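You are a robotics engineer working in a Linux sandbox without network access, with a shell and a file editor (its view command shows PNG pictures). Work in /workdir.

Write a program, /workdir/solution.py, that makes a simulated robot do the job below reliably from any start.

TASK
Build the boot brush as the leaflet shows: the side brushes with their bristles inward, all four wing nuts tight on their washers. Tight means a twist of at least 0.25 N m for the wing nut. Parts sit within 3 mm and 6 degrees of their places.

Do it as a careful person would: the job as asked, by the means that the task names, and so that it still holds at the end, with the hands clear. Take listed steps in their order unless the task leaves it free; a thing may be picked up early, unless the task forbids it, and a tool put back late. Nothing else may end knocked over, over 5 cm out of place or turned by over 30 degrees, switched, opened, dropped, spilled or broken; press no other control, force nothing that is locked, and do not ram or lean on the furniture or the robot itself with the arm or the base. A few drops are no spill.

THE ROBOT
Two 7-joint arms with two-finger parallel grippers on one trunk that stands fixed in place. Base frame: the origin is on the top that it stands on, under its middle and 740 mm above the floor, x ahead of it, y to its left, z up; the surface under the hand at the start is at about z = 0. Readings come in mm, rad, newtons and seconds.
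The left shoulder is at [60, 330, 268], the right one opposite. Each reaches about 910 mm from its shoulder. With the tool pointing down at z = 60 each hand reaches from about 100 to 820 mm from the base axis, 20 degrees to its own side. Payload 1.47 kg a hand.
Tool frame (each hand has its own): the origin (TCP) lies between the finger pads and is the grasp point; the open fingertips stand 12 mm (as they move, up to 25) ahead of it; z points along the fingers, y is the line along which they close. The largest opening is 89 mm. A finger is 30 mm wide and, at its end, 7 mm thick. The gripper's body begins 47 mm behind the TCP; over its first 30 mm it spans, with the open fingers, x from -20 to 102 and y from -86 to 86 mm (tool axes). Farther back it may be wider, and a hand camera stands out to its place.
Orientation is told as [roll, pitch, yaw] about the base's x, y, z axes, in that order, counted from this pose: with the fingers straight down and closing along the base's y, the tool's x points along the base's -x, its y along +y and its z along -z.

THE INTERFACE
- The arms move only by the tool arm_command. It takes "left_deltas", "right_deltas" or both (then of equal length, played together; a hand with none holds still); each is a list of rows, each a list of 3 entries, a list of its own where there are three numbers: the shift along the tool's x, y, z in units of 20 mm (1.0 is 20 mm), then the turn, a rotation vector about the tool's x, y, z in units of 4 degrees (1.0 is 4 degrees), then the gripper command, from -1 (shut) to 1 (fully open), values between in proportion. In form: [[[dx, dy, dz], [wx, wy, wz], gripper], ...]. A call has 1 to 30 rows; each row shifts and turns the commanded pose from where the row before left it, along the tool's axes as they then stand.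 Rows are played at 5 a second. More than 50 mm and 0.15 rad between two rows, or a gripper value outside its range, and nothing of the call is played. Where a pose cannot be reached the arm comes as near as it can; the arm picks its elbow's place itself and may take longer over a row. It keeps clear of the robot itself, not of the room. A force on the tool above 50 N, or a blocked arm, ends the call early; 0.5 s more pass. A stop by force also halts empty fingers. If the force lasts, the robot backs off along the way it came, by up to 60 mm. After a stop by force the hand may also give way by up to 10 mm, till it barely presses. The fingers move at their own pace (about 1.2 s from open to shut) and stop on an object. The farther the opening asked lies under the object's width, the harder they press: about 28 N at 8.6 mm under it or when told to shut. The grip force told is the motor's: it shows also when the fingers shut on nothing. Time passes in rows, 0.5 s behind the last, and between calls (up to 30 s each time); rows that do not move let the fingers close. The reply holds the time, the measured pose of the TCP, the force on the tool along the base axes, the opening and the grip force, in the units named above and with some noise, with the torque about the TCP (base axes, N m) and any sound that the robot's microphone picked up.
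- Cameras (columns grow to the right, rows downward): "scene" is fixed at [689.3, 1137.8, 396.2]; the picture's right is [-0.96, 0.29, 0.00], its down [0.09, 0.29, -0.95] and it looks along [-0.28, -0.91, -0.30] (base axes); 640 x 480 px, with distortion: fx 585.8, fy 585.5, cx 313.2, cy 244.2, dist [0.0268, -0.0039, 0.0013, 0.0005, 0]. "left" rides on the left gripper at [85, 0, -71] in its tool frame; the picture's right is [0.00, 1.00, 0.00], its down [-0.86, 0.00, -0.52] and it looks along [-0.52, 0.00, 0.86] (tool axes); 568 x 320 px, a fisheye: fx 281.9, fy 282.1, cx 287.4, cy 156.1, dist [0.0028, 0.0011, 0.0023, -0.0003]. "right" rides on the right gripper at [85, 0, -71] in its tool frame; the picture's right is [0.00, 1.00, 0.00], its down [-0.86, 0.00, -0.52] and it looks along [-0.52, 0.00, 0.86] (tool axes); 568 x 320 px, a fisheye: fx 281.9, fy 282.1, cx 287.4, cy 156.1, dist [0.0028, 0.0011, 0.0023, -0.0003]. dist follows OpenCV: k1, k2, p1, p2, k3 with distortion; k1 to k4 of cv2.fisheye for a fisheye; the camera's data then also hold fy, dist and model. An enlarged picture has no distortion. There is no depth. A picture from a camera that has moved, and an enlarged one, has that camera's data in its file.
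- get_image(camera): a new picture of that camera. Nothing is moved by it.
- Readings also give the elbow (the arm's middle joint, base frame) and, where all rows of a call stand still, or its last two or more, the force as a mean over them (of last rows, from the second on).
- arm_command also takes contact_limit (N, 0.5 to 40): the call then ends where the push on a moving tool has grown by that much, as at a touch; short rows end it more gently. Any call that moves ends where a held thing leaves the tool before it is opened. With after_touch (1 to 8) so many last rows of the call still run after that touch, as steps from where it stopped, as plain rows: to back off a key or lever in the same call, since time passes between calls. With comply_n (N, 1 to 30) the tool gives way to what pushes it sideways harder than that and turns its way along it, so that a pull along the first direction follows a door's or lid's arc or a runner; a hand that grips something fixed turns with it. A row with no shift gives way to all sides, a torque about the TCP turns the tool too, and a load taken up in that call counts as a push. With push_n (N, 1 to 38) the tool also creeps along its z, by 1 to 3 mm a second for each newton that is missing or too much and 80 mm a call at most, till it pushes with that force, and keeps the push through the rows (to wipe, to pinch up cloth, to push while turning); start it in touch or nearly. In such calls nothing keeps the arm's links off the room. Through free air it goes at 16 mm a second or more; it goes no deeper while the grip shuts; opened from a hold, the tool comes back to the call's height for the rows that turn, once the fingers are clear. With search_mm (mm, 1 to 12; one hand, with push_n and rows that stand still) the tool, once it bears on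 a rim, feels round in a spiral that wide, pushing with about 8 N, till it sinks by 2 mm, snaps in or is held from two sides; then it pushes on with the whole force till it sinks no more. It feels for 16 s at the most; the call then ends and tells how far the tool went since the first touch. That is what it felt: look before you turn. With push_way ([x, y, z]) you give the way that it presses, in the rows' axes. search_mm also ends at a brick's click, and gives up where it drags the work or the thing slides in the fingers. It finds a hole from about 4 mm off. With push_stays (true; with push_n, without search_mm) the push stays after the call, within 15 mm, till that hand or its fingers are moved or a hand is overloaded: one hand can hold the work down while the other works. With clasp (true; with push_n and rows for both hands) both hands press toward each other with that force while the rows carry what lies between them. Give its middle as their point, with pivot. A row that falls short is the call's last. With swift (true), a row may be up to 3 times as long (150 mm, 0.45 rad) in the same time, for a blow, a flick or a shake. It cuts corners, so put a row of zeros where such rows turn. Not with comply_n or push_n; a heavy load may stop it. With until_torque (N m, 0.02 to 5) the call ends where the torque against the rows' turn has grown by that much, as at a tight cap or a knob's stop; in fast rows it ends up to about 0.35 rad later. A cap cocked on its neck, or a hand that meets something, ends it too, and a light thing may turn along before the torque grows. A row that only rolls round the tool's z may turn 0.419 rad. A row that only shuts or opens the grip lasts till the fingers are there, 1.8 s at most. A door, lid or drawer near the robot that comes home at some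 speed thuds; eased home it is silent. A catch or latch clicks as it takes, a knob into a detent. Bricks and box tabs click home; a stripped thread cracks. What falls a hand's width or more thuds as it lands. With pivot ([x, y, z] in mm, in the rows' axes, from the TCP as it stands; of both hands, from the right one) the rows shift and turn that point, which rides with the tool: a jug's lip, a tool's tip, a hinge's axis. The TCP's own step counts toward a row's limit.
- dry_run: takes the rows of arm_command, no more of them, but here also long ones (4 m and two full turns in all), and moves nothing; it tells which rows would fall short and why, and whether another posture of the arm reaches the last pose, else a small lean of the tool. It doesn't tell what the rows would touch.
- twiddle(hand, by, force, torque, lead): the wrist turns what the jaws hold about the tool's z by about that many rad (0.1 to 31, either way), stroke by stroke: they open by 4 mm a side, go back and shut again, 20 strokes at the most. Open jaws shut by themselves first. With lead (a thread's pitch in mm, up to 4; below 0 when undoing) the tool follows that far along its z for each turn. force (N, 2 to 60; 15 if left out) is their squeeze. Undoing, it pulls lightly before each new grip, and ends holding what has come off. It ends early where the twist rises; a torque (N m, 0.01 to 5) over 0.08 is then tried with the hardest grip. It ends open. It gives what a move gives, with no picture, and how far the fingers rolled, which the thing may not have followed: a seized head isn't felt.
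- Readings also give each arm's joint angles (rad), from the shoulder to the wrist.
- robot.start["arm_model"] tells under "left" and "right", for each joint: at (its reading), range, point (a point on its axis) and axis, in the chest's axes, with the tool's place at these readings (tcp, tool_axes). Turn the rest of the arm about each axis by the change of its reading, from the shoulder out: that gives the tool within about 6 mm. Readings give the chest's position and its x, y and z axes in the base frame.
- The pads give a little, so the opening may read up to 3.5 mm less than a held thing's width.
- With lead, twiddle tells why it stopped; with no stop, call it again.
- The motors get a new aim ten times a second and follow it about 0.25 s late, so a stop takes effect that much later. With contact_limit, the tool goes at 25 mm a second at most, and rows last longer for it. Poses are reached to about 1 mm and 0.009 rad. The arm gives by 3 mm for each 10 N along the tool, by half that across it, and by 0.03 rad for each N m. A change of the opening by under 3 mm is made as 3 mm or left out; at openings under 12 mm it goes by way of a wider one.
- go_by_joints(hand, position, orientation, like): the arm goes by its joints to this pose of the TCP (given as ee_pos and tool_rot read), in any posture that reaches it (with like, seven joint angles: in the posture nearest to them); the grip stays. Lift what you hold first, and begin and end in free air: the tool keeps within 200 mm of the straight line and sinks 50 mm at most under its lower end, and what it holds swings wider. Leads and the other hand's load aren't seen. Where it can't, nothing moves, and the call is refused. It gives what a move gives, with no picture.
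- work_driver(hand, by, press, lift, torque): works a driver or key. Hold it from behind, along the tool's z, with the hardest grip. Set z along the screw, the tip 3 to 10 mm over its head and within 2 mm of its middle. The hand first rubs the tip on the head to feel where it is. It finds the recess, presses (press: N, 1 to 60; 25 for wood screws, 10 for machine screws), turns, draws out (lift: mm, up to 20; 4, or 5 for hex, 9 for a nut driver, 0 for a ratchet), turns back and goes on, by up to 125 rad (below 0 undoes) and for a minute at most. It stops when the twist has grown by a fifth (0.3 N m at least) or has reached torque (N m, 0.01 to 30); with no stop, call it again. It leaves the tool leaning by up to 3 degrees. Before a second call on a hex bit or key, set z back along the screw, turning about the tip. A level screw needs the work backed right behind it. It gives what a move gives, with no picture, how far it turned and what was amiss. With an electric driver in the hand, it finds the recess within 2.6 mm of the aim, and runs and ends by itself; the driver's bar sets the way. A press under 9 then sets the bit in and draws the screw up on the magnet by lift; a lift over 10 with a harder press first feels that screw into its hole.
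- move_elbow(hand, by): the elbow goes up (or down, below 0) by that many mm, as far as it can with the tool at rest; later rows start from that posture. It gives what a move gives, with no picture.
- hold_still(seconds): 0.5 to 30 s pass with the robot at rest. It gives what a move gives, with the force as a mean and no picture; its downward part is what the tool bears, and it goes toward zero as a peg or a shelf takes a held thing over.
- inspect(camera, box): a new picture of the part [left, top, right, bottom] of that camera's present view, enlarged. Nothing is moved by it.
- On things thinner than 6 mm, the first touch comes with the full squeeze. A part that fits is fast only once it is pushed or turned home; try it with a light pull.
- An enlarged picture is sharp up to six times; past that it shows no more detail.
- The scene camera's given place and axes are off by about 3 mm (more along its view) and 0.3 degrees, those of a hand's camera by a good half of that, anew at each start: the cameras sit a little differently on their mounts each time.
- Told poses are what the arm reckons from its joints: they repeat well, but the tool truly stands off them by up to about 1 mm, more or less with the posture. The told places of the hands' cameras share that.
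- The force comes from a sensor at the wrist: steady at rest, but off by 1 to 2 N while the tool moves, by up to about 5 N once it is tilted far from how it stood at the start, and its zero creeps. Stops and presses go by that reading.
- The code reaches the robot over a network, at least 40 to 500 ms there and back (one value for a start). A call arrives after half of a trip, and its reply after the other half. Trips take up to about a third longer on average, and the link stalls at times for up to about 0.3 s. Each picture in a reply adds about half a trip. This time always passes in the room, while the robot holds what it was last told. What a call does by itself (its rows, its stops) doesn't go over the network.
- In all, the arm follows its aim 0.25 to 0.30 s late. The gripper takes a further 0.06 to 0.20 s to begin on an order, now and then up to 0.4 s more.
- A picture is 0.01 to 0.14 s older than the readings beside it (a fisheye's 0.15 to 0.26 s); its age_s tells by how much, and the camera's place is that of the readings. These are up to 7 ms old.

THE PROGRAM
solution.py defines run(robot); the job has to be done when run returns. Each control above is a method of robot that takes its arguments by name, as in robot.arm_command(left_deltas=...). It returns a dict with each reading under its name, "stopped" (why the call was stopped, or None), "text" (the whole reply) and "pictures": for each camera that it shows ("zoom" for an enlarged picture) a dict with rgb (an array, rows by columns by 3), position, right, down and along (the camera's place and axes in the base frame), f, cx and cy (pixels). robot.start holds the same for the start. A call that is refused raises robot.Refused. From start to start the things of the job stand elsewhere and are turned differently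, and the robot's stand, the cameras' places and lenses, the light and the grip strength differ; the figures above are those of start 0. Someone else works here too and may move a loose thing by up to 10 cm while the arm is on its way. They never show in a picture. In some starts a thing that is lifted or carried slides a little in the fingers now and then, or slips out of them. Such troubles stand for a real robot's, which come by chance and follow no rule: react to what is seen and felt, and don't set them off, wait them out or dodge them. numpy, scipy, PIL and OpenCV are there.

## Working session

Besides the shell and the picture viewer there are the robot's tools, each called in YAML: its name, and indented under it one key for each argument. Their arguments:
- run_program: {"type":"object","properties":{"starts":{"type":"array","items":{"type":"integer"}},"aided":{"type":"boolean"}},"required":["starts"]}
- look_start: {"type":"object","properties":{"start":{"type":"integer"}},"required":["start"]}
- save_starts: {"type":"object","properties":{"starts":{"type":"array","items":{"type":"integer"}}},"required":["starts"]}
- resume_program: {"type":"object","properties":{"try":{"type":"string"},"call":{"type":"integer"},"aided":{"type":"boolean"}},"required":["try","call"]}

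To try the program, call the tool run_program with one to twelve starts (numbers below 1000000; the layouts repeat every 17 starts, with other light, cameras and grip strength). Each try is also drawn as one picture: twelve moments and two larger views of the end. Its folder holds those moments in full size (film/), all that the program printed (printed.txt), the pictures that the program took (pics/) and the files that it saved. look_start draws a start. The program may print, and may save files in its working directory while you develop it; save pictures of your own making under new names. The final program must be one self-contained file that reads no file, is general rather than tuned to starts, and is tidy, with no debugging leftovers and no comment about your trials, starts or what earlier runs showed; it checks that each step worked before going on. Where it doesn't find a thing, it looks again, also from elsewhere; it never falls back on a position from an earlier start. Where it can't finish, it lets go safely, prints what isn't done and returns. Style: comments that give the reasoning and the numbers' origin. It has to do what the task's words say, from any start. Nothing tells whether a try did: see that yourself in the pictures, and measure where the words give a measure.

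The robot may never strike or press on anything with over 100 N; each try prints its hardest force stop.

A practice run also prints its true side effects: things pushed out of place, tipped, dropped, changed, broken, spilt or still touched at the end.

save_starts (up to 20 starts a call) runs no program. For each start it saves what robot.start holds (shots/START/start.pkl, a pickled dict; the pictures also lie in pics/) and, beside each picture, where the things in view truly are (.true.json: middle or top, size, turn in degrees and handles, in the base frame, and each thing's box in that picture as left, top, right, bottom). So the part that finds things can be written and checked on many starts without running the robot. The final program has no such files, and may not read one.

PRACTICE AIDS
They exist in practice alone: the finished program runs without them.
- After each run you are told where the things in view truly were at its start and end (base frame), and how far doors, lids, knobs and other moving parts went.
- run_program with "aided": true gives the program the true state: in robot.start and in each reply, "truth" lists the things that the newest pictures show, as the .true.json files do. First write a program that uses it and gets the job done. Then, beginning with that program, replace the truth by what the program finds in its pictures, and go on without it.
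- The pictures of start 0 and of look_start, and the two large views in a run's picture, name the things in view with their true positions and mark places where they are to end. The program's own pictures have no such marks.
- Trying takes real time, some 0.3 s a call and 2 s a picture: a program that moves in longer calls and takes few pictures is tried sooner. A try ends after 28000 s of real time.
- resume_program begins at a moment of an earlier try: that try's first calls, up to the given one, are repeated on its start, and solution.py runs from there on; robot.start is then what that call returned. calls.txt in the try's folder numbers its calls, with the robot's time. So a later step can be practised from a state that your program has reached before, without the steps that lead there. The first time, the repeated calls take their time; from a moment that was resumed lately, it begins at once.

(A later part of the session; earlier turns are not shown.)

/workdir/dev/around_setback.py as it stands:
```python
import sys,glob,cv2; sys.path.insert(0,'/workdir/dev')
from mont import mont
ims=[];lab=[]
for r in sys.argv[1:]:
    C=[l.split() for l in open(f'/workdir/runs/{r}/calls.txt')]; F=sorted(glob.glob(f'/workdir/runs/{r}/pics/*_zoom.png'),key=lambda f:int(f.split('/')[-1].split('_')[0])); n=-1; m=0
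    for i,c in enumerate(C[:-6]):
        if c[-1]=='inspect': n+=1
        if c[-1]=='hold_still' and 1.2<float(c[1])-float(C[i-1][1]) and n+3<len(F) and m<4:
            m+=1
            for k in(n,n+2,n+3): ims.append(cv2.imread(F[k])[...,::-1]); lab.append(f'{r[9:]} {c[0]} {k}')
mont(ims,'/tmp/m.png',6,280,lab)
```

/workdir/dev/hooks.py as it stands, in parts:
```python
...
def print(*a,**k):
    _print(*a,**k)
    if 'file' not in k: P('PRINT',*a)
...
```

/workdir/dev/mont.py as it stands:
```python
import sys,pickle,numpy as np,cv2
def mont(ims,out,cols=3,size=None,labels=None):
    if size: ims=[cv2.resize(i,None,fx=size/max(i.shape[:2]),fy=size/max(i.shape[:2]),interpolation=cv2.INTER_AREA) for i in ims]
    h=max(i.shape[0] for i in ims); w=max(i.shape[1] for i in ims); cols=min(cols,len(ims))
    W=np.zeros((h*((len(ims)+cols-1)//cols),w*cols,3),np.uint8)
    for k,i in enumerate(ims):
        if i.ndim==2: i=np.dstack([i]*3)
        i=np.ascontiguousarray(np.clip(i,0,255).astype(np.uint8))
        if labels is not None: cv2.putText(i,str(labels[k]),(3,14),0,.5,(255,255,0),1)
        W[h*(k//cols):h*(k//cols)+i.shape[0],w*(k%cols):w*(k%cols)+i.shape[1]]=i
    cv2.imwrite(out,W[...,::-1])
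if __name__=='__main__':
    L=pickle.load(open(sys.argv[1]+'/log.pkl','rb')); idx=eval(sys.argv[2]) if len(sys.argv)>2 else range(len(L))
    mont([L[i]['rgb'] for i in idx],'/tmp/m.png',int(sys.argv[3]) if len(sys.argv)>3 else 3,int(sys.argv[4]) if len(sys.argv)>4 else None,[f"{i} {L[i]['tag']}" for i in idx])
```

```bash
cd /workdir; cat dev/src/p*.py > solution.py; python3 -m py_compile solution.py; awk 'length>130' solution.py; diff dev/final_044.py solution.py; md5sum solution.py
```

```text
1015a1016,1020
>     def swung(self, tool, angle):
>         """The pose, turned about the shoulder, which changes nothing for the rest of the arm."""
>         shoulder = upright(*self.shoulder[:2])
>         return shoulder @ upright(0, 0, 0, angle) @ inverse(shoulder) @ tool
> 
1019,1021c1024,1025
<         bearing, shoulder = self.bearing(tool[:3, 3]), upright(*self.shoulder[:2])
<         excess = bearing - np.clip(bearing, -LANE_ENDS, LANE_ENDS)
<         return shoulder @ upright(0, 0, 0, -excess) @ inverse(shoulder) @ self.at_radius(tool, self.lane)
---
>         bearing = self.bearing(tool[:3, 3])
>         return self.swung(self.at_radius(tool, self.lane), np.clip(bearing, -LANE_ENDS, LANE_ENDS) - bearing)
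1368,1375c1372,1380
<     """The best pick and place with the same grasp, or None."""
<     pairs = []
<     for grasp in {id(pick.grasp): pick.grasp for pick in starts}.values():
<         pick, place = (max((stop for stop in stops if stop.grasp is grasp), key=lambda stop: stop.worth, default=None)
<                        for stops in (starts, ends))
<         if place:
<             pairs.append((pick, place))
<     return max(pairs, key=lambda pair: pair[0].worth + pair[1].worth - pair[0].grasp.cost, default=None)
---
>     """The best pick and place with the same grasp, or None.
> 
>     The short way is preferred: a part that falls while it crosses the work is hard to get back.
>     """
>     def value(pair):
>         pick, place = pair
>         return pick.worth + place.worth - pick.grasp.cost - np.hypot(*pick.tool[:2, 3] - place.tool[:2, 3]) / 70
> 
>     return max(((pick, place) for pick in starts for place in ends if pick.grasp is place.grasp), key=value, default=None)
1562a1568
> ASIDE = 36.0            # this far round the shoulder from the base's middle, the hand is past the end of the plate
1743a1750,1761
>     def bring(self, goal):
>         """Carries the held part there.  A small one comes in from the side, as it could fall into the gaps of the work."""
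>         arm = self.arm
>         here, there = (arm.bearing(tool[:3, 3]) - arm.bearing(self.middle) for tool in (arm.tool, goal))
>         swing = np.copysign(ASIDE, here) - there
>         way_in = [arm.swung(goal, angle) for angle in np.linspace(swing, 0, int(abs(swing) / 4) + 2)]
>         if self.held.kind.radius < 50 and all(clearance(tool, self.width, self.bench.room) > 20 for tool in way_in):
>             arm.go(way_in[0])
>             arm.follow(way_in)
>         else:
>             arm.go(goal)
> 
1809c1827
<         arm.go(holding_at(self.bench.base.pose @ place.target @ upright(0, 0, 0, place.turn), entry + HOVER))
---
>         self.bring(holding_at(self.bench.base.pose @ place.target @ upright(0, 0, 0, place.turn), entry + HOVER))
6ed25151b878225d2cf61be99592ac8b  solution.py
```

run_program:
  starts: [136,137]

```text
start 136: the program ran to its end; ended at 2439 s after 1305 calls; force stops 0; side effects: none; picture: runs/046_start136/film.png
truly, at the start (base frame, mm): boot brush base middle [407.0, 230.0, 66.0], turned -135.0 degrees; sole brush middle [540.0, 398.0, 22.0], turned -136.0 degrees; mud scraper middle [571.0, 452.0, 20.0], turned -132.0 degrees; side brush middle [701.0, 326.0, 25.0], turned 46.0 degrees; sole brush middle [249.0, 109.0, 22.0], turned -129.0 degrees; mud scraper middle [117.0, 125.0, 20.0], turned -133.0 degrees; side brush middle [317.0, -91.0, 25.0], turned 41.0 degrees; green spacer middle [587.0, 189.0, 18.0], turned -129.0 degrees; thick washer middle [506.0, 547.0, 4.0], turned -132.0 degrees; green spacer middle [626.0, 331.0, 18.0], turned -157.0 degrees; thick washer middle [606.0, 528.0, 4.0], turned -127.0 degrees; green spacer middle [435.0, 40.0, 18.0], turned -122.0 degrees; green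 spacer middle [281.0, -5.0, 18.0], turned -111.0 degrees; thick washer middle [145.0, 172.0, 4.0], turned -157.0 degrees; wing nut middle [708.0, 455.0, 11.0], turned -122.0 degrees; wing nut middle [654.0, 465.0, 11.0], turned -149.0 degrees
truly, at the end (base frame, mm): boot brush base middle [407.0, 230.0, 66.0], turned -135.0 degrees; sole brush middle [432.0, 255.0, 44.0], turned -135.0 degrees; mud scraper middle [478.0, 301.0, 42.0], turned -135.0 degrees; side brush middle [462.0, 175.0, 83.0], turned 45.0 degrees; sole brush middle [381.0, 204.0, 44.0], turned -135.0 degrees; mud scraper middle [337.0, 159.0, 42.0], turned 45.0 degrees; side brush middle [352.0, 285.0, 83.0], turned -135.0 degrees; green spacer middle [539.0, 233.0, 40.0], turned -166.0 degrees; thick washer middle [409.0, 363.0, 112.0], turned -132.0 degrees; green spacer middle [408.0, 362.0, 40.0], turned -61.0 degrees; thick washer middle [540.0, 232.0, 112.0], turned -60.0 degrees; green spacer middle [405.0, 98.0, 40.0], turned -160.0 degrees; thick washer middle [274.0, 228.0, 112.0], turned -69.0 degrees; green spacer middle [274.0, 228.0, 40.0], turned -113.0 degrees; thick washer middle [405.0, 97.0, 112.0], turned -97.0 degrees; wing nut middle [409.0, 362.0, 127.0], turned -86.0 degrees
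Trying again: the arm stopped in row 5 (left hand): the held thing left the tool; the commanded pose is now the measured one.
Trying again: the arm stopped in row 14 (left hand): the held thing left the tool; the commanded pose is now the measured one.
Trying again: the arm stopped in row 8 (left hand): the held thing left the tool; the commanded pose is now the measured one.
Trying again: the arm stopped in row 6 (left hand): the held thing left the tool; the commanded pose is now the measured one.
Trying again: the fingers did not close on the fallen wing nut.
The boot brush is built and its wing nuts are tight.

start 137: the program ran to its end; ended at 1639 s after 1002 calls; force stops 0; side effects: none; picture: runs/046_start137/film.png
truly, at the start (base frame, mm): boot brush base middle [407.0, 230.0, 66.0], turned -135.0 degrees; sole brush middle [471.0, 441.0, 22.0], turned -131.0 degrees; mud scraper middle [558.0, 473.0, 20.0], turned -133.0 degrees; side brush middle [706.0, 322.0, 25.0], turned 51.0 degrees; sole brush middle [247.0, 106.0, 22.0], turned -131.0 degrees; mud scraper middle [189.0, 68.0, 20.0], turned -139.0 degrees; side brush middle [303.0, -79.0, 25.0], turned 48.0 degrees; green spacer middle [606.0, 211.0, 18.0], turned -127.0 degrees; thick washer middle [589.0, 574.0, 4.0], turned -113.0 degrees; green spacer middle [533.0, 343.0, 18.0], turned -123.0 degrees; thick washer middle [609.0, 502.0, 4.0], turned -117.0 degrees; green spacer middle [313.0, 34.0, 18.0], turned -146.0 degrees; thick washer middle [99.0, 114.0, 4.0], turned -155.0 degrees; green spacer middle [248.0, -17.0, 18.0], turned -131.0 degrees; thick washer middle [130.0, 58.0, 4.0], turned -146.0 degrees; wing nut middle [685.0, 491.0, 11.0], turned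 -153.0 degrees
truly, at the end (base frame, mm): boot brush base middle [406.0, 230.0, 66.0], turned -135.0 degrees; sole brush middle [432.0, 256.0, 44.0], turned -135.0 degrees; mud scraper middle [478.0, 300.0, 42.0], turned -135.0 degrees; side brush middle [462.0, 176.0, 83.0], turned 45.0 degrees; sole brush middle [381.0, 204.0, 44.0], turned -135.0 degrees; mud scraper middle [336.0, 158.0, 42.0], turned -135.0 degrees; side brush middle [351.0, 284.0, 83.0], turned -135.0 degrees; green spacer middle [538.0, 232.0, 40.0], turned 170.0 degrees; thick washer middle [539.0, 231.0, 112.0], turned -174.0 degrees; green spacer middle [408.0, 362.0, 40.0], turned -95.0 degrees; thick washer middle [409.0, 363.0, 112.0], turned -102.0 degrees; green spacer middle [404.0, 98.0, 40.0], turned -135.0 degrees; thick washer middle [405.0, 97.0, 112.0], turned -110.0 degrees; green spacer middle [275.0, 228.0, 40.0], turned -119.0 degrees; thick washer middle [274.0, 229.0, 112.0], turned -101.0 degrees; wing nut middle [409.0, 362.0, 127.0], turned -86.0 degrees
The boot brush is built and its wing nuts are tight.
```

View /workdir/runs/046_start136/film.png

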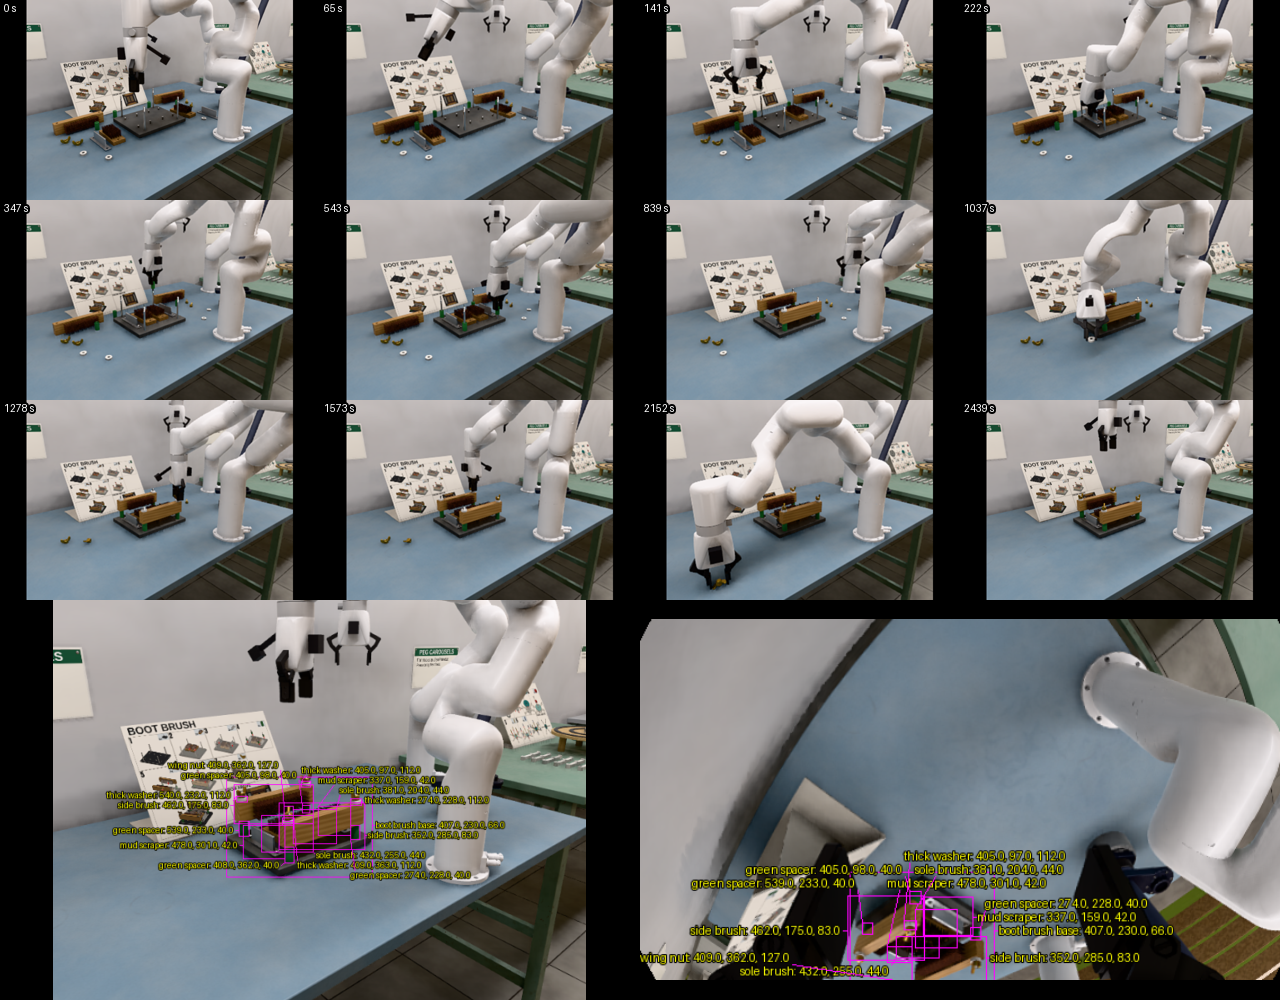

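```bash
cd /workdir; cp solution.py dev/final_046.py; cp -r dev/src dev/src_v8; sed -i 's/m<4/m<6/' dev/around_setback.py; python3 dev/around_setback.py 046_start136
```

```text
(no output)
```

View /tmp/m.png

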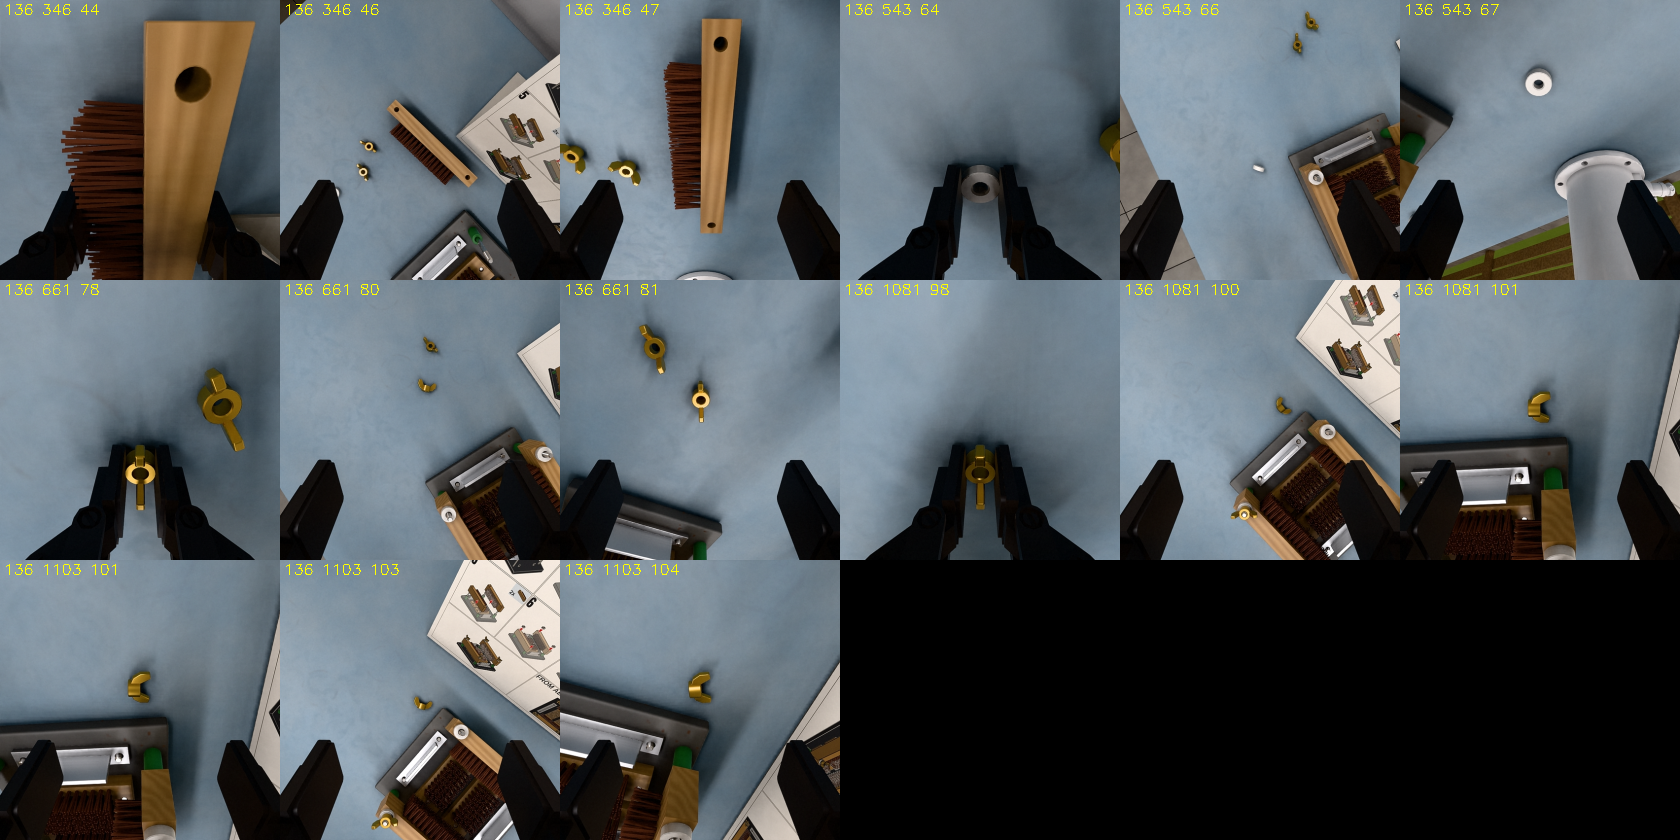

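run_program:
  starts: [138,139,140,141,142,143,144,145,146,147]

```text
start 138: the program ran to its end; ended at 2193 s after 1236 calls; force stops 0; side effects: none; picture: runs/047_start138/film.png
truly, at the start (base frame, mm): boot brush base middle [386.0, 257.0, 66.0], turned -142.0 degrees; sole brush middle [507.0, 426.0, 22.0], turned -133.0 degrees; mud scraper middle [573.0, 465.0, 20.0], turned -133.0 degrees; side brush middle [717.0, 356.0, 25.0], turned 43.0 degrees; sole brush middle [242.0, 111.0, 22.0], turned -143.0 degrees; mud scraper middle [160.0, 83.0, 20.0], turned -132.0 degrees; side brush middle [332.0, -87.0, 25.0], turned 41.0 degrees; green spacer middle [562.0, 184.0, 18.0], turned -131.0 degrees; thick washer middle [460.0, 540.0, 4.0], turned -100.0 degrees; green spacer middle [622.0, 347.0, 18.0], turned -156.0 degrees; thick washer middle [584.0, 537.0, 4.0], turned -102.0 degrees; green spacer middle [434.0, 45.0, 18.0], turned -137.0 degrees; thick washer middle [55.0, 90.0, 4.0], turned -164.0 degrees; green spacer middle [282.0, -36.0, 18.0], turned -123.0 degrees; thick washer middle [149.0, 172.0, 4.0], turned -162.0 degrees; wing nut middle [669.0, 485.0, 11.0], turned -133.0 degrees
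truly, at the end (base frame, mm): boot brush base middle [386.0, 257.0, 66.0], turned -142.0 degrees; sole brush middle [415.0, 279.0, 44.0], turned -142.0 degrees; mud scraper middle [464.0, 319.0, 42.0], turned -142.0 degrees; side brush middle [338.0, 318.0, 83.0], turned -142.0 degrees; sole brush middle [358.0, 235.0, 44.0], turned -142.0 degrees; mud scraper middle [308.0, 195.0, 42.0], turned -142.0 degrees; side brush middle [434.0, 196.0, 83.0], turned 38.0 degrees; green spacer middle [518.0, 243.0, 40.0], turned -165.0 degrees; thick washer middle [404.0, 388.0, 112.0], turned -107.0 degrees; green spacer middle [403.0, 388.0, 40.0], turned -110.0 degrees; thick washer middle [518.0, 243.0, 112.0], turned -152.0 degrees; green spacer middle [368.0, 126.0, 40.0], turned -147.0 degrees; thick washer middle [254.0, 271.0, 112.0], turned -50.0 degrees; green spacer middle [254.0, 270.0, 40.0], turned -117.0 degrees; thick washer middle [368.0, 126.0, 112.0], turned -109.0 degrees; wing nut middle [404.0, 388.0, 127.0], turned -82.0 degrees
Trying again: the arm stopped in row 5 (left hand): the held thing left the tool; the commanded pose is now the measured one.
Trying again: the arm stopped in row 5 (left hand): the held thing left the tool; the commanded pose is now the measured one.
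Trying again: the arm stopped in row 30 (left hand): the held thing left the tool; the commanded pose is now the measured one.
Trying again: the arm stopped in row 5 (left hand): the held thing left the tool; the commanded pose is now the measured one.
Trying again: the fingers did not close on the fallen wing nut.
The boot brush is built and its wing nuts are tight.

start 139: the program ran to its end; ended at 1824 s after 997 calls; force stops 0; side effects: none; picture: runs/047_start139/film.png
truly, at the start (base frame, mm): boot brush base middle [407.0, 230.0, 66.0], turned -135.0 degrees; sole brush middle [501.0, 408.0, 22.0], turned -141.0 degrees; mud scraper middle [528.0, 499.0, 20.0], turned -124.0 degrees; side brush middle [690.0, 314.0, 25.0], turned 45.0 degrees; sole brush middle [240.0, 109.0, 22.0], turned -142.0 degrees; mud scraper middle [187.0, 48.0, 20.0], turned -135.0 degrees; side brush middle [288.0, -78.0, 25.0], turned 46.0 degrees; green spacer middle [588.0, 333.0, 18.0], turned -137.0 degrees; thick washer middle [489.0, 597.0, 4.0], turned -131.0 degrees; green spacer middle [609.0, 366.0, 18.0], turned -136.0 degrees; thick washer middle [571.0, 545.0, 4.0], turned -130.0 degrees; green spacer middle [338.0, 59.0, 18.0], turned -147.0 degrees; thick washer middle [124.0, 184.0, 4.0], turned -138.0 degrees; green spacer middle [413.0, 34.0, 18.0], turned -132.0 degrees; thick washer middle [97.0, 17.0, 4.0], turned -130.0 degrees; wing nut middle [601.0, 432.0, 11.0], turned -142.0 degrees
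truly, at the end (base frame, mm): boot brush base middle [407.0, 230.0, 66.0], turned -135.0 degrees; sole brush middle [432.0, 255.0, 44.0], turned -135.0 degrees; mud scraper middle [478.0, 301.0, 42.0], turned -135.0 degrees; side brush middle [462.0, 175.0, 83.0], turned 45.0 degrees; sole brush middle [382.0, 204.0, 44.0], turned -135.0 degrees; mud scraper middle [336.0, 159.0, 42.0], turned -135.0 degrees; side brush middle [351.0, 285.0, 83.0], turned -135.0 degrees; green spacer middle [539.0, 232.0, 40.0], turned 137.0 degrees; thick washer middle [539.0, 231.0, 112.0], turned 169.0 degrees; green spacer middle [408.0, 362.0, 40.0], turned -106.0 degrees; thick washer middle [408.0, 363.0, 112.0], turned -130.0 degrees; green spacer middle [274.0, 228.0, 40.0], turned -146.0 degrees; thick washer middle [405.0, 98.0, 112.0], turned -105.0 degrees; green spacer middle [404.0, 98.0, 40.0], turned -121.0 degrees; thick washer middle [274.0, 228.0, 112.0], turned -40.0 degrees; wing nut middle [409.0, 362.0, 127.0], turned -89.0 degrees
The boot brush is built and its wing nuts are tight.

start 140: the program ran to its end; ended at 1941 s after 977 calls; force stops 0; side effects: none; picture: runs/047_start140/film.png
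truly, at the start (base frame, mm): boot brush base middle [383.0, 227.0, 66.0], turned -134.0 degrees; sole brush middle [471.0, 430.0, 22.0], turned -114.0 degrees; mud scraper middle [568.0, 449.0, 20.0], turned -134.0 degrees; side brush middle [731.0, 261.0, 25.0], turned 19.0 degrees; sole brush middle [238.0, 114.0, 22.0], turned -136.0 degrees; mud scraper middle [186.0, 64.0, 20.0], turned -132.0 degrees; side brush middle [357.0, -43.0, 25.0], turned 39.0 degrees; green spacer middle [592.0, 271.0, 18.0], turned -159.0 degrees; thick washer middle [575.0, 580.0, 4.0], turned -113.0 degrees; green spacer middle [648.0, 389.0, 18.0], turned -152.0 degrees; thick washer middle [645.0, 515.0, 4.0], turned -160.0 degrees; green spacer middle [313.0, 47.0, 18.0], turned -132.0 degrees; thick washer middle [137.0, 219.0, 4.0], turned -129.0 degrees; green spacer middle [257.0, -6.0, 18.0], turned -135.0 degrees; thick washer middle [92.0, 64.0, 4.0], turned -107.0 degrees; wing nut middle [654.0, 462.0, 11.0], turned -120.0 degrees
truly, at the end (base frame, mm): boot brush base middle [383.0, 227.0, 66.0], turned -134.0 degrees; sole brush middle [408.0, 253.0, 44.0], turned -135.0 degrees; mud scraper middle [453.0, 298.0, 42.0], turned -135.0 degrees; side brush middle [327.0, 281.0, 83.0], turned -134.0 degrees; sole brush middle [358.0, 201.0, 44.0], turned -134.0 degrees; mud scraper middle [313.0, 155.0, 42.0], turned -134.0 degrees; side brush middle [439.0, 173.0, 83.0], turned 46.0 degrees; green spacer middle [515.0, 231.0, 40.0], turned 164.0 degrees; thick washer middle [383.0, 360.0, 112.0], turned -113.0 degrees; green spacer middle [383.0, 360.0, 40.0], turned -97.0 degrees; thick washer middle [516.0, 230.0, 112.0], turned -160.0 degrees; green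 spacer middle [383.0, 95.0, 40.0], turned -122.0 degrees; thick washer middle [383.0, 95.0, 112.0], turned -143.0 degrees; green spacer middle [250.0, 224.0, 40.0], turned -114.0 degrees; thick washer middle [250.0, 224.0, 112.0], turned -47.0 degrees; wing nut middle [383.0, 359.0, 127.0], turned -84.0 degrees
The boot brush is built and its wing nuts are tight.

start 141: the program ran to its end; ended at 2077 s after 1013 calls; force stops 0; side effects: none; picture: runs/047_start141/film.png
truly, at the start (base frame, mm): boot brush base middle [389.0, 248.0, 66.0], turned -140.0 degrees; sole brush middle [498.0, 421.0, 22.0], turned -134.0 degrees; mud scraper middle [569.0, 449.0, 20.0], turned -130.0 degrees; side brush middle [724.0, 301.0, 25.0], turned 38.0 degrees; sole brush middle [203.0, 141.0, 22.0], turned -139.0 degrees; mud scraper middle [190.0, 66.0, 20.0], turned -137.0 degrees; side brush middle [321.0, -72.0, 25.0], turned 51.0 degrees; green spacer middle [593.0, 326.0, 18.0], turned -131.0 degrees; thick washer middle [570.0, 559.0, 4.0], turned -131.0 degrees; green spacer middle [633.0, 364.0, 18.0], turned -156.0 degrees; thick washer middle [611.0, 510.0, 4.0], turned -118.0 degrees; green spacer middle [502.0, 54.0, 18.0], turned -169.0 degrees; thick washer middle [97.0, 127.0, 4.0], turned -111.0 degrees; green spacer middle [309.0, 78.0, 18.0], turned -108.0 degrees; thick washer middle [116.0, 39.0, 4.0], turned -156.0 degrees; wing nut middle [683.0, 495.0, 11.0], turned -158.0 degrees
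truly, at the end (base frame, mm): boot brush base middle [389.0, 248.0, 66.0], turned -141.0 degrees; sole brush middle [416.0, 270.0, 44.0], turned -141.0 degrees; mud scraper middle [466.0, 311.0, 42.0], turned -141.0 degrees; side brush middle [339.0, 308.0, 83.0], turned -141.0 degrees; sole brush middle [362.0, 224.0, 44.0], turned -140.0 degrees; mud scraper middle [312.0, 184.0, 42.0], turned -141.0 degrees; side brush middle [438.0, 187.0, 83.0], turned 39.0 degrees; green spacer middle [521.0, 237.0, 40.0], turned 161.0 degrees; thick washer middle [522.0, 236.0, 112.0], turned 163.0 degrees; green spacer middle [404.0, 379.0, 40.0], turned -131.0 degrees; thick washer middle [404.0, 379.0, 112.0], turned -120.0 degrees; green spacer middle [257.0, 259.0, 40.0], turned 166.0 degrees; thick washer middle [374.0, 116.0, 112.0], turned -72.0 degrees; green spacer middle [374.0, 116.0, 40.0], turned -141.0 degrees; thick washer middle [257.0, 259.0, 112.0], turned -117.0 degrees; wing nut middle [404.0, 379.0, 127.0], turned -86.0 degrees
The boot brush is built and its wing nuts are tight.

start 142: the program ran to its end; ended at 1845 s after 1027 calls; force stops 0; side effects: none; picture: runs/047_start142/film.png
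truly, at the start (base frame, mm): boot brush base middle [373.0, 255.0, 66.0], turned -131.0 degrees; sole brush middle [504.0, 412.0, 22.0], turned -140.0 degrees; mud scraper middle [541.0, 484.0, 20.0], turned -137.0 degrees; side brush middle [734.0, 287.0, 25.0], turned 37.0 degrees; sole brush middle [237.0, 111.0, 22.0], turned -130.0 degrees; mud scraper middle [156.0, 90.0, 20.0], turned -135.0 degrees; side brush middle [375.0, -28.0, 25.0], turned 52.0 degrees; green spacer middle [559.0, 221.0, 18.0], turned -119.0 degrees; thick washer middle [463.0, 580.0, 4.0], turned -148.0 degrees; green spacer middle [626.0, 301.0, 18.0], turned -145.0 degrees; thick washer middle [531.0, 558.0, 4.0], turned -118.0 degrees; green spacer middle [341.0, 43.0, 18.0], turned -140.0 degrees; thick washer middle [45.0, 121.0, 4.0], turned -112.0 degrees; green spacer middle [299.0, 23.0, 18.0], turned -127.0 degrees; thick washer middle [157.0, -34.0, 4.0], turned -130.0 degrees; wing nut middle [657.0, 439.0, 11.0], turned -150.0 degrees
truly, at the end (base frame, mm): boot brush base middle [373.0, 255.0, 66.0], turned -131.0 degrees; sole brush middle [396.0, 283.0, 44.0], turned -131.0 degrees; mud scraper middle [439.0, 330.0, 42.0], turned 49.0 degrees; side brush middle [314.0, 307.0, 83.0], turned -131.0 degrees; sole brush middle [349.0, 228.0, 44.0], turned -131.0 degrees; mud scraper middle [307.0, 179.0, 42.0], turned -131.0 degrees; side brush middle [431.0, 205.0, 83.0], turned 49.0 degrees; green spacer middle [505.0, 267.0, 40.0], turned -148.0 degrees; thick washer middle [366.0, 388.0, 112.0], turned -145.0 degrees; green spacer middle [366.0, 387.0, 40.0], turned -92.0 degrees; thick washer middle [505.0, 265.0, 112.0], turned -173.0 degrees; green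 spacer middle [380.0, 123.0, 40.0], turned -171.0 degrees; thick washer middle [240.0, 244.0, 112.0], turned -49.0 degrees; green spacer middle [241.0, 244.0, 40.0], turned -113.0 degrees; thick washer middle [380.0, 123.0, 112.0], turned -141.0 degrees; wing nut middle [366.0, 387.0, 127.0], turned -85.0 degrees
Trying again: the fingers did not close on the scraper.
The boot brush is built and its wing nuts are tight.

start 143: the program ran to its end; ended at 1785 s after 1008 calls; force stops 0; side effects: none; picture: runs/047_start143/film.png
truly, at the start (base frame, mm): boot brush base middle [382.0, 247.0, 66.0], turned -135.0 degrees; sole brush middle [517.0, 390.0, 22.0], turned -146.0 degrees; mud scraper middle [543.0, 475.0, 20.0], turned -130.0 degrees; side brush middle [673.0, 306.0, 25.0], turned 47.0 degrees; sole brush middle [223.0, 131.0, 22.0], turned -126.0 degrees; mud scraper middle [159.0, 80.0, 20.0], turned -137.0 degrees; side brush middle [337.0, -38.0, 25.0], turned 44.0 degrees; green spacer middle [592.0, 318.0, 18.0], turned -127.0 degrees; thick washer middle [497.0, 571.0, 4.0], turned -121.0 degrees; green spacer middle [638.0, 382.0, 18.0], turned -144.0 degrees; thick washer middle [613.0, 520.0, 4.0], turned -141.0 degrees; green spacer middle [433.0, 97.0, 18.0], turned -150.0 degrees; thick washer middle [79.0, 86.0, 4.0], turned -129.0 degrees; green spacer middle [267.0, 32.0, 18.0], turned -132.0 degrees; thick washer middle [188.0, -11.0, 4.0], turned -140.0 degrees; wing nut middle [675.0, 460.0, 11.0], turned -142.0 degrees
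truly, at the end (base frame, mm): boot brush base middle [382.0, 247.0, 66.0], turned -135.0 degrees; sole brush middle [408.0, 272.0, 44.0], turned -135.0 degrees; mud scraper middle [453.0, 317.0, 42.0], turned -135.0 degrees; side brush middle [328.0, 302.0, 83.0], turned -135.0 degrees; sole brush middle [357.0, 221.0, 44.0], turned -135.0 degrees; mud scraper middle [312.0, 176.0, 42.0], turned -135.0 degrees; side brush middle [436.0, 192.0, 83.0], turned 45.0 degrees; green spacer middle [515.0, 248.0, 40.0], turned -155.0 degrees; thick washer middle [385.0, 379.0, 112.0], turned -120.0 degrees; green spacer middle [385.0, 379.0, 40.0], turned -100.0 degrees; thick washer middle [515.0, 248.0, 112.0], turned 174.0 degrees; green spacer middle [379.0, 114.0, 40.0], turned -32.0 degrees; thick washer middle [249.0, 246.0, 112.0], turned -69.0 degrees; green spacer middle [250.0, 245.0, 40.0], turned -114.0 degrees; thick washer middle [380.0, 115.0, 112.0], turned -97.0 degrees; wing nut middle [385.0, 379.0, 127.0], turned -85.0 degrees
The boot brush is built and its wing nuts are tight.

start 144: the program ran to its end; ended at 1890 s after 1104 calls; force stops 0; side effects: none; picture: runs/047_start144/film.png
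truly, at the start (base frame, mm): boot brush base middle [390.0, 255.0, 66.0], turned -131.0 degrees; sole brush middle [502.0, 422.0, 22.0], turned -128.0 degrees; mud scraper middle [569.0, 463.0, 20.0], turned -141.0 degrees; side brush middle [690.0, 314.0, 25.0], turned 45.0 degrees; sole brush middle [237.0, 117.0, 22.0], turned -143.0 degrees; mud scraper middle [185.0, 51.0, 20.0], turned -136.0 degrees; side brush middle [301.0, -63.0, 25.0], turned 45.0 degrees; green spacer middle [570.0, 352.0, 18.0], turned -134.0 degrees; thick washer middle [598.0, 570.0, 4.0], turned -166.0 degrees; green spacer middle [644.0, 371.0, 18.0], turned -158.0 degrees; thick washer middle [608.0, 330.0, 4.0], turned -112.0 degrees; green spacer middle [309.0, 50.0, 18.0], turned -128.0 degrees; thick washer middle [143.0, 184.0, 4.0], turned -115.0 degrees; green spacer middle [283.0, 7.0, 18.0], turned -135.0 degrees; thick washer middle [70.0, 79.0, 4.0], turned -160.0 degrees; wing nut middle [683.0, 497.0, 11.0], turned -115.0 degrees
truly, at the end (base frame, mm): boot brush base middle [390.0, 255.0, 66.0], turned -131.0 degrees; sole brush middle [413.0, 282.0, 44.0], turned -131.0 degrees; mud scraper middle [456.0, 330.0, 42.0], turned 49.0 degrees; side brush middle [331.0, 307.0, 83.0], turned -131.0 degrees; sole brush middle [366.0, 228.0, 44.0], turned -131.0 degrees; mud scraper middle [324.0, 180.0, 42.0], turned -132.0 degrees; side brush middle [447.0, 203.0, 83.0], turned 49.0 degrees; green spacer middle [522.0, 265.0, 40.0], turned 113.0 degrees; thick washer middle [383.0, 388.0, 112.0], turned -162.0 degrees; green spacer middle [383.0, 387.0, 40.0], turned -127.0 degrees; thick washer middle [522.0, 265.0, 112.0], turned -137.0 degrees; green spacer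 middle [396.0, 123.0, 40.0], turned -104.0 degrees; thick washer middle [396.0, 122.0, 112.0], turned -81.0 degrees; green spacer middle [258.0, 245.0, 40.0], turned -123.0 degrees; thick washer middle [257.0, 245.0, 112.0], turned -97.0 degrees; wing nut middle [521.0, 265.0, 127.0], turned -100.0 degrees
Trying again: the fingers did not close on the scraper.
Trying again: the arm stopped in row 10 (left hand): the held thing left the tool; the commanded pose is now the measured one.
The boot brush is built and its wing nuts are tight.

start 145: the program ran to its end; ended at 2156 s after 1140 calls; force stops 0; side effects: none; picture: runs/047_start145/film.png
truly, at the start (base frame, mm): boot brush base middle [393.0, 238.0, 66.0], turned -134.0 degrees; sole brush middle [507.0, 414.0, 22.0], turned -129.0 degrees; mud scraper middle [583.0, 442.0, 20.0], turned -131.0 degrees; side brush middle [733.0, 289.0, 25.0], turned 50.0 degrees; sole brush middle [182.0, 194.0, 22.0], turned -136.0 degrees; mud scraper middle [142.0, 120.0, 20.0], turned -138.0 degrees; side brush middle [322.0, -53.0, 25.0], turned 45.0 degrees; green spacer middle [615.0, 300.0, 18.0], turned -110.0 degrees; thick washer middle [620.0, 555.0, 4.0], turned -103.0 degrees; green spacer middle [653.0, 345.0, 18.0], turned -132.0 degrees; thick washer middle [513.0, 506.0, 4.0], turned -136.0 degrees; green spacer middle [302.0, 77.0, 18.0], turned -136.0 degrees; thick washer middle [25.0, 166.0, 4.0], turned -143.0 degrees; green spacer middle [232.0, 58.0, 18.0], turned -109.0 degrees; thick washer middle [74.0, 48.0, 4.0], turned -136.0 degrees; wing nut middle [651.0, 470.0, 11.0], turned -127.0 degrees
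truly, at the end (base frame, mm): boot brush base middle [393.0, 238.0, 66.0], turned -134.0 degrees; sole brush middle [418.0, 264.0, 44.0], turned -134.0 degrees; mud scraper middle [463.0, 310.0, 42.0], turned -135.0 degrees; side brush middle [337.0, 293.0, 83.0], turned -134.0 degrees; sole brush middle [368.0, 213.0, 44.0], turned -134.0 degrees; mud scraper middle [323.0, 166.0, 42.0], turned -134.0 degrees; side brush middle [448.0, 183.0, 83.0], turned 46.0 degrees; green spacer middle [526.0, 242.0, 40.0], turned -30.0 degrees; thick washer middle [526.0, 241.0, 112.0], turned -148.0 degrees; green spacer middle [394.0, 371.0, 40.0], turned -85.0 degrees; thick washer middle [393.0, 372.0, 112.0], turned -110.0 degrees; green spacer middle [392.0, 106.0, 40.0], turned -155.0 degrees; thick washer middle [392.0, 105.0, 112.0], turned -66.0 degrees; green spacer middle [260.0, 235.0, 40.0], turned -91.0 degrees; thick washer middle [260.0, 235.0, 112.0], turned -166.0 degrees; wing nut middle [394.0, 371.0, 127.0], turned -87.0 degrees
Trying again: the arm stopped in row 4 (left hand): the held thing left the tool; the commanded pose is now the measured one.
Trying again: the arm stopped in row 5 (left hand): the held thing left the tool; the commanded pose is now the measured one.
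The boot brush is built and its wing nuts are tight.

start 146: the program ran to its end; ended at 1599 s after 997 calls; force stops 0; side effects: none; picture: runs/047_start146/film.png
truly, at the start (base frame, mm): boot brush base middle [382.0, 253.0, 66.0], turned -126.0 degrees; sole brush middle [526.0, 401.0, 22.0], turned -130.0 degrees; mud scraper middle [578.0, 445.0, 20.0], turned -135.0 degrees; side brush middle [743.0, 303.0, 25.0], turned 57.0 degrees; sole brush middle [241.0, 117.0, 22.0], turned -137.0 degrees; mud scraper middle [139.0, 102.0, 20.0], turned -133.0 degrees; side brush middle [322.0, -53.0, 25.0], turned 45.0 degrees; green spacer middle [617.0, 313.0, 18.0], turned -126.0 degrees; thick washer middle [482.0, 549.0, 4.0], turned -142.0 degrees; green spacer middle [627.0, 219.0, 18.0], turned -127.0 degrees; thick washer middle [582.0, 535.0, 4.0], turned -112.0 degrees; green spacer middle [335.0, 41.0, 18.0], turned -120.0 degrees; thick washer middle [35.0, 149.0, 4.0], turned -97.0 degrees; green spacer middle [307.0, 9.0, 18.0], turned -136.0 degrees; thick washer middle [236.0, 34.0, 4.0], turned -126.0 degrees; wing nut middle [716.0, 385.0, 11.0], turned -145.0 degrees
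truly, at the end (base frame, mm): boot brush base middle [382.0, 253.0, 66.0], turned -126.0 degrees; sole brush middle [404.0, 282.0, 44.0], turned -126.0 degrees; mud scraper middle [440.0, 334.0, 42.0], turned -126.0 degrees; side brush middle [319.0, 300.0, 83.0], turned -126.0 degrees; sole brush middle [361.0, 224.0, 44.0], turned -126.0 degrees; mud scraper middle [323.0, 172.0, 42.0], turned 54.0 degrees; side brush middle [445.0, 208.0, 83.0], turned 54.0 degrees; green spacer middle [512.0, 276.0, 40.0], turned -168.0 degrees; thick washer middle [363.0, 385.0, 112.0], turned -135.0 degrees; green spacer middle [400.0, 122.0, 40.0], turned -140.0 degrees; thick washer middle [513.0, 275.0, 112.0], turned -148.0 degrees; green spacer middle [251.0, 231.0, 40.0], turned -68.0 degrees; thick washer middle [251.0, 231.0, 112.0], turned 16.0 degrees; green spacer middle [364.0, 384.0, 40.0], turned -45.0 degrees; thick washer middle [400.0, 122.0, 112.0], turned -105.0 degrees; wing nut middle [512.0, 276.0, 127.0], turned -99.0 degrees
The boot brush is built and its wing nuts are tight.

start 147: the program ran to its end; ended at 1983 s after 1021 calls; force stops 0; side effects: none; picture: runs/047_start147/film.png
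truly, at the start (base frame, mm): boot brush base middle [394.0, 241.0, 66.0], turned -136.0 degrees; sole brush middle [517.0, 392.0, 22.0], turned -144.0 degrees; mud scraper middle [554.0, 466.0, 20.0], turned -140.0 degrees; side brush middle [634.0, 219.0, 25.0], turned 48.0 degrees; sole brush middle [196.0, 142.0, 22.0], turned -132.0 degrees; mud scraper middle [146.0, 100.0, 20.0], turned -137.0 degrees; side brush middle [388.0, -27.0, 25.0], turned 39.0 degrees; green spacer middle [597.0, 321.0, 18.0], turned -153.0 degrees; thick washer middle [542.0, 575.0, 4.0], turned -141.0 degrees; green spacer middle [643.0, 387.0, 18.0], turned -143.0 degrees; thick washer middle [461.0, 517.0, 4.0], turned -127.0 degrees; green spacer middle [321.0, 35.0, 18.0], turned -132.0 degrees; thick washer middle [122.0, 217.0, 4.0], turned -124.0 degrees; green spacer middle [282.0, -12.0, 18.0], turned -106.0 degrees; thick washer middle [128.0, 0.0, 4.0], turned -138.0 degrees; wing nut middle [728.0, 366.0, 11.0], turned -134.0 degrees
truly, at the end (base frame, mm): boot brush base middle [394.0, 241.0, 66.0], turned -136.0 degrees; sole brush middle [421.0, 266.0, 44.0], turned -136.0 degrees; mud scraper middle [466.0, 311.0, 42.0], turned -136.0 degrees; side brush middle [450.0, 186.0, 83.0], turned 44.0 degrees; sole brush middle [368.0, 216.0, 44.0], turned -135.0 degrees; mud scraper middle [323.0, 170.0, 42.0], turned -136.0 degrees; side brush middle [339.0, 296.0, 83.0], turned -136.0 degrees; green spacer middle [527.0, 241.0, 40.0], turned 175.0 degrees; thick washer middle [527.0, 241.0, 112.0], turned 157.0 degrees; green spacer middle [398.0, 373.0, 40.0], turned -107.0 degrees; thick washer middle [398.0, 373.0, 112.0], turned -128.0 degrees; green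 spacer middle [391.0, 108.0, 40.0], turned -125.0 degrees; thick washer middle [392.0, 108.0, 112.0], turned -137.0 degrees; green spacer middle [262.0, 240.0, 40.0], turned -77.0 degrees; thick washer middle [262.0, 241.0, 112.0], turned -124.0 degrees; wing nut middle [527.0, 242.0, 127.0], turned -101.0 degrees
The boot brush is built and its wing nuts are tight.
```

```bash
cd /workdir; md5sum solution.py dev/final_046.py runs/047_start147/solution.py runs/046_start136/solution.py; cat > /tmp/nuts.py <<'E'
import glob,cv2,numpy as np
R=['046_start136','046_start137']+[f'047_start{s}' for s in range(138,148)]
rows=[];ends=[]
for r in R:
    C=[l.split() for l in open(f'/workdir/runs/{r}/calls.txt')]; F=sorted(glob.glob(f'/workdir/runs/{r}/pics/*_zoom.png'),key=lambda f:int(f.split('/')[-1].split('_')[0]))
    I=[i for i,c in enumerate(C) if c[-1]=='inspect']
    ks=[k for k in range(1,len(I)) if float(C[I[k]][1])-float(C[I[k-1]][1])>100 and I[k]-I[k-1]>70]
    print(r,len(ks),[round(float(C[I[k]][1])-float(C[I[k-1]][1])) for k in ks])
    T=[]
    for k in ks[-4:]:
        im=cv2.imread(F[k]); h=im.shape[0]; im=cv2.resize(im[int(.3*h):int(.66*h),int(.32*h):int(.68*h)],(190,190),interpolation=cv2.INTER_AREA); cv2.putText(im,r[-3:],(3,14),0,.5,(0,255,255),1); T.append(im)
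    rows.append(np.hstack(T))
    e=cv2.imread(sorted(glob.glob(f'/workdir/runs/{r}/film/*.png'))[-1]); e=cv2.resize(e[20:380,20:500],(420,315),interpolation=cv2.INTER_AREA); cv2.putText(e,r[-3:],(3,18),0,.6,(0,0,255),2); ends.append(e)
cv2.imwrite('/tmp/m.png',np.vstack([np.hstack(rows[i:i+2]) for i in range(0,12,2)]))
cv2.imwrite('/tmp/e.png',np.vstack([np.hstack(ends[i:i+4]) for i in range(0,12,4)]))
E
python3 /tmp/nuts.py; cat runs/046_start13[67]/printed.txt runs/047_start*/printed.txt | sed 's/row [0-9]*/row N/' | cut -c1-90 | sort | uniq -c
```

```text
6ed25151b878225d2cf61be99592ac8b  solution.py
6ed25151b878225d2cf61be99592ac8b  dev/final_046.py
6ed25151b878225d2cf61be99592ac8b  runs/047_start147/solution.py
6ed25151b878225d2cf61be99592ac8b  runs/046_start136/solution.py
046_start136 4 [172, 172, 176, 168]
046_start137 4 [166, 164, 158, 151]
047_start138 4 [204, 161, 152, 162]
047_start139 4 [173, 168, 171, 169]
047_start140 4 [192, 196, 185, 181]
047_start141 4 [199, 202, 198, 192]
047_start142 4 [167, 170, 172, 170]
047_start143 4 [175, 169, 172, 175]
047_start144 4 [152, 161, 157, 172]
047_start145 4 [196, 181, 179, 179]
047_start146 4 [151, 150, 143, 159]
047_start147 4 [191, 183, 195, 186]
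     12 The boot brush is built and its wing nuts are tight.
     11 Trying again: the arm stopped in row N (left hand): the held thing left the tool; the comm
      2 Trying again: the fingers did not close on the fallen wing nut.
      2 Trying again: the fingers did not close on the scraper.
```

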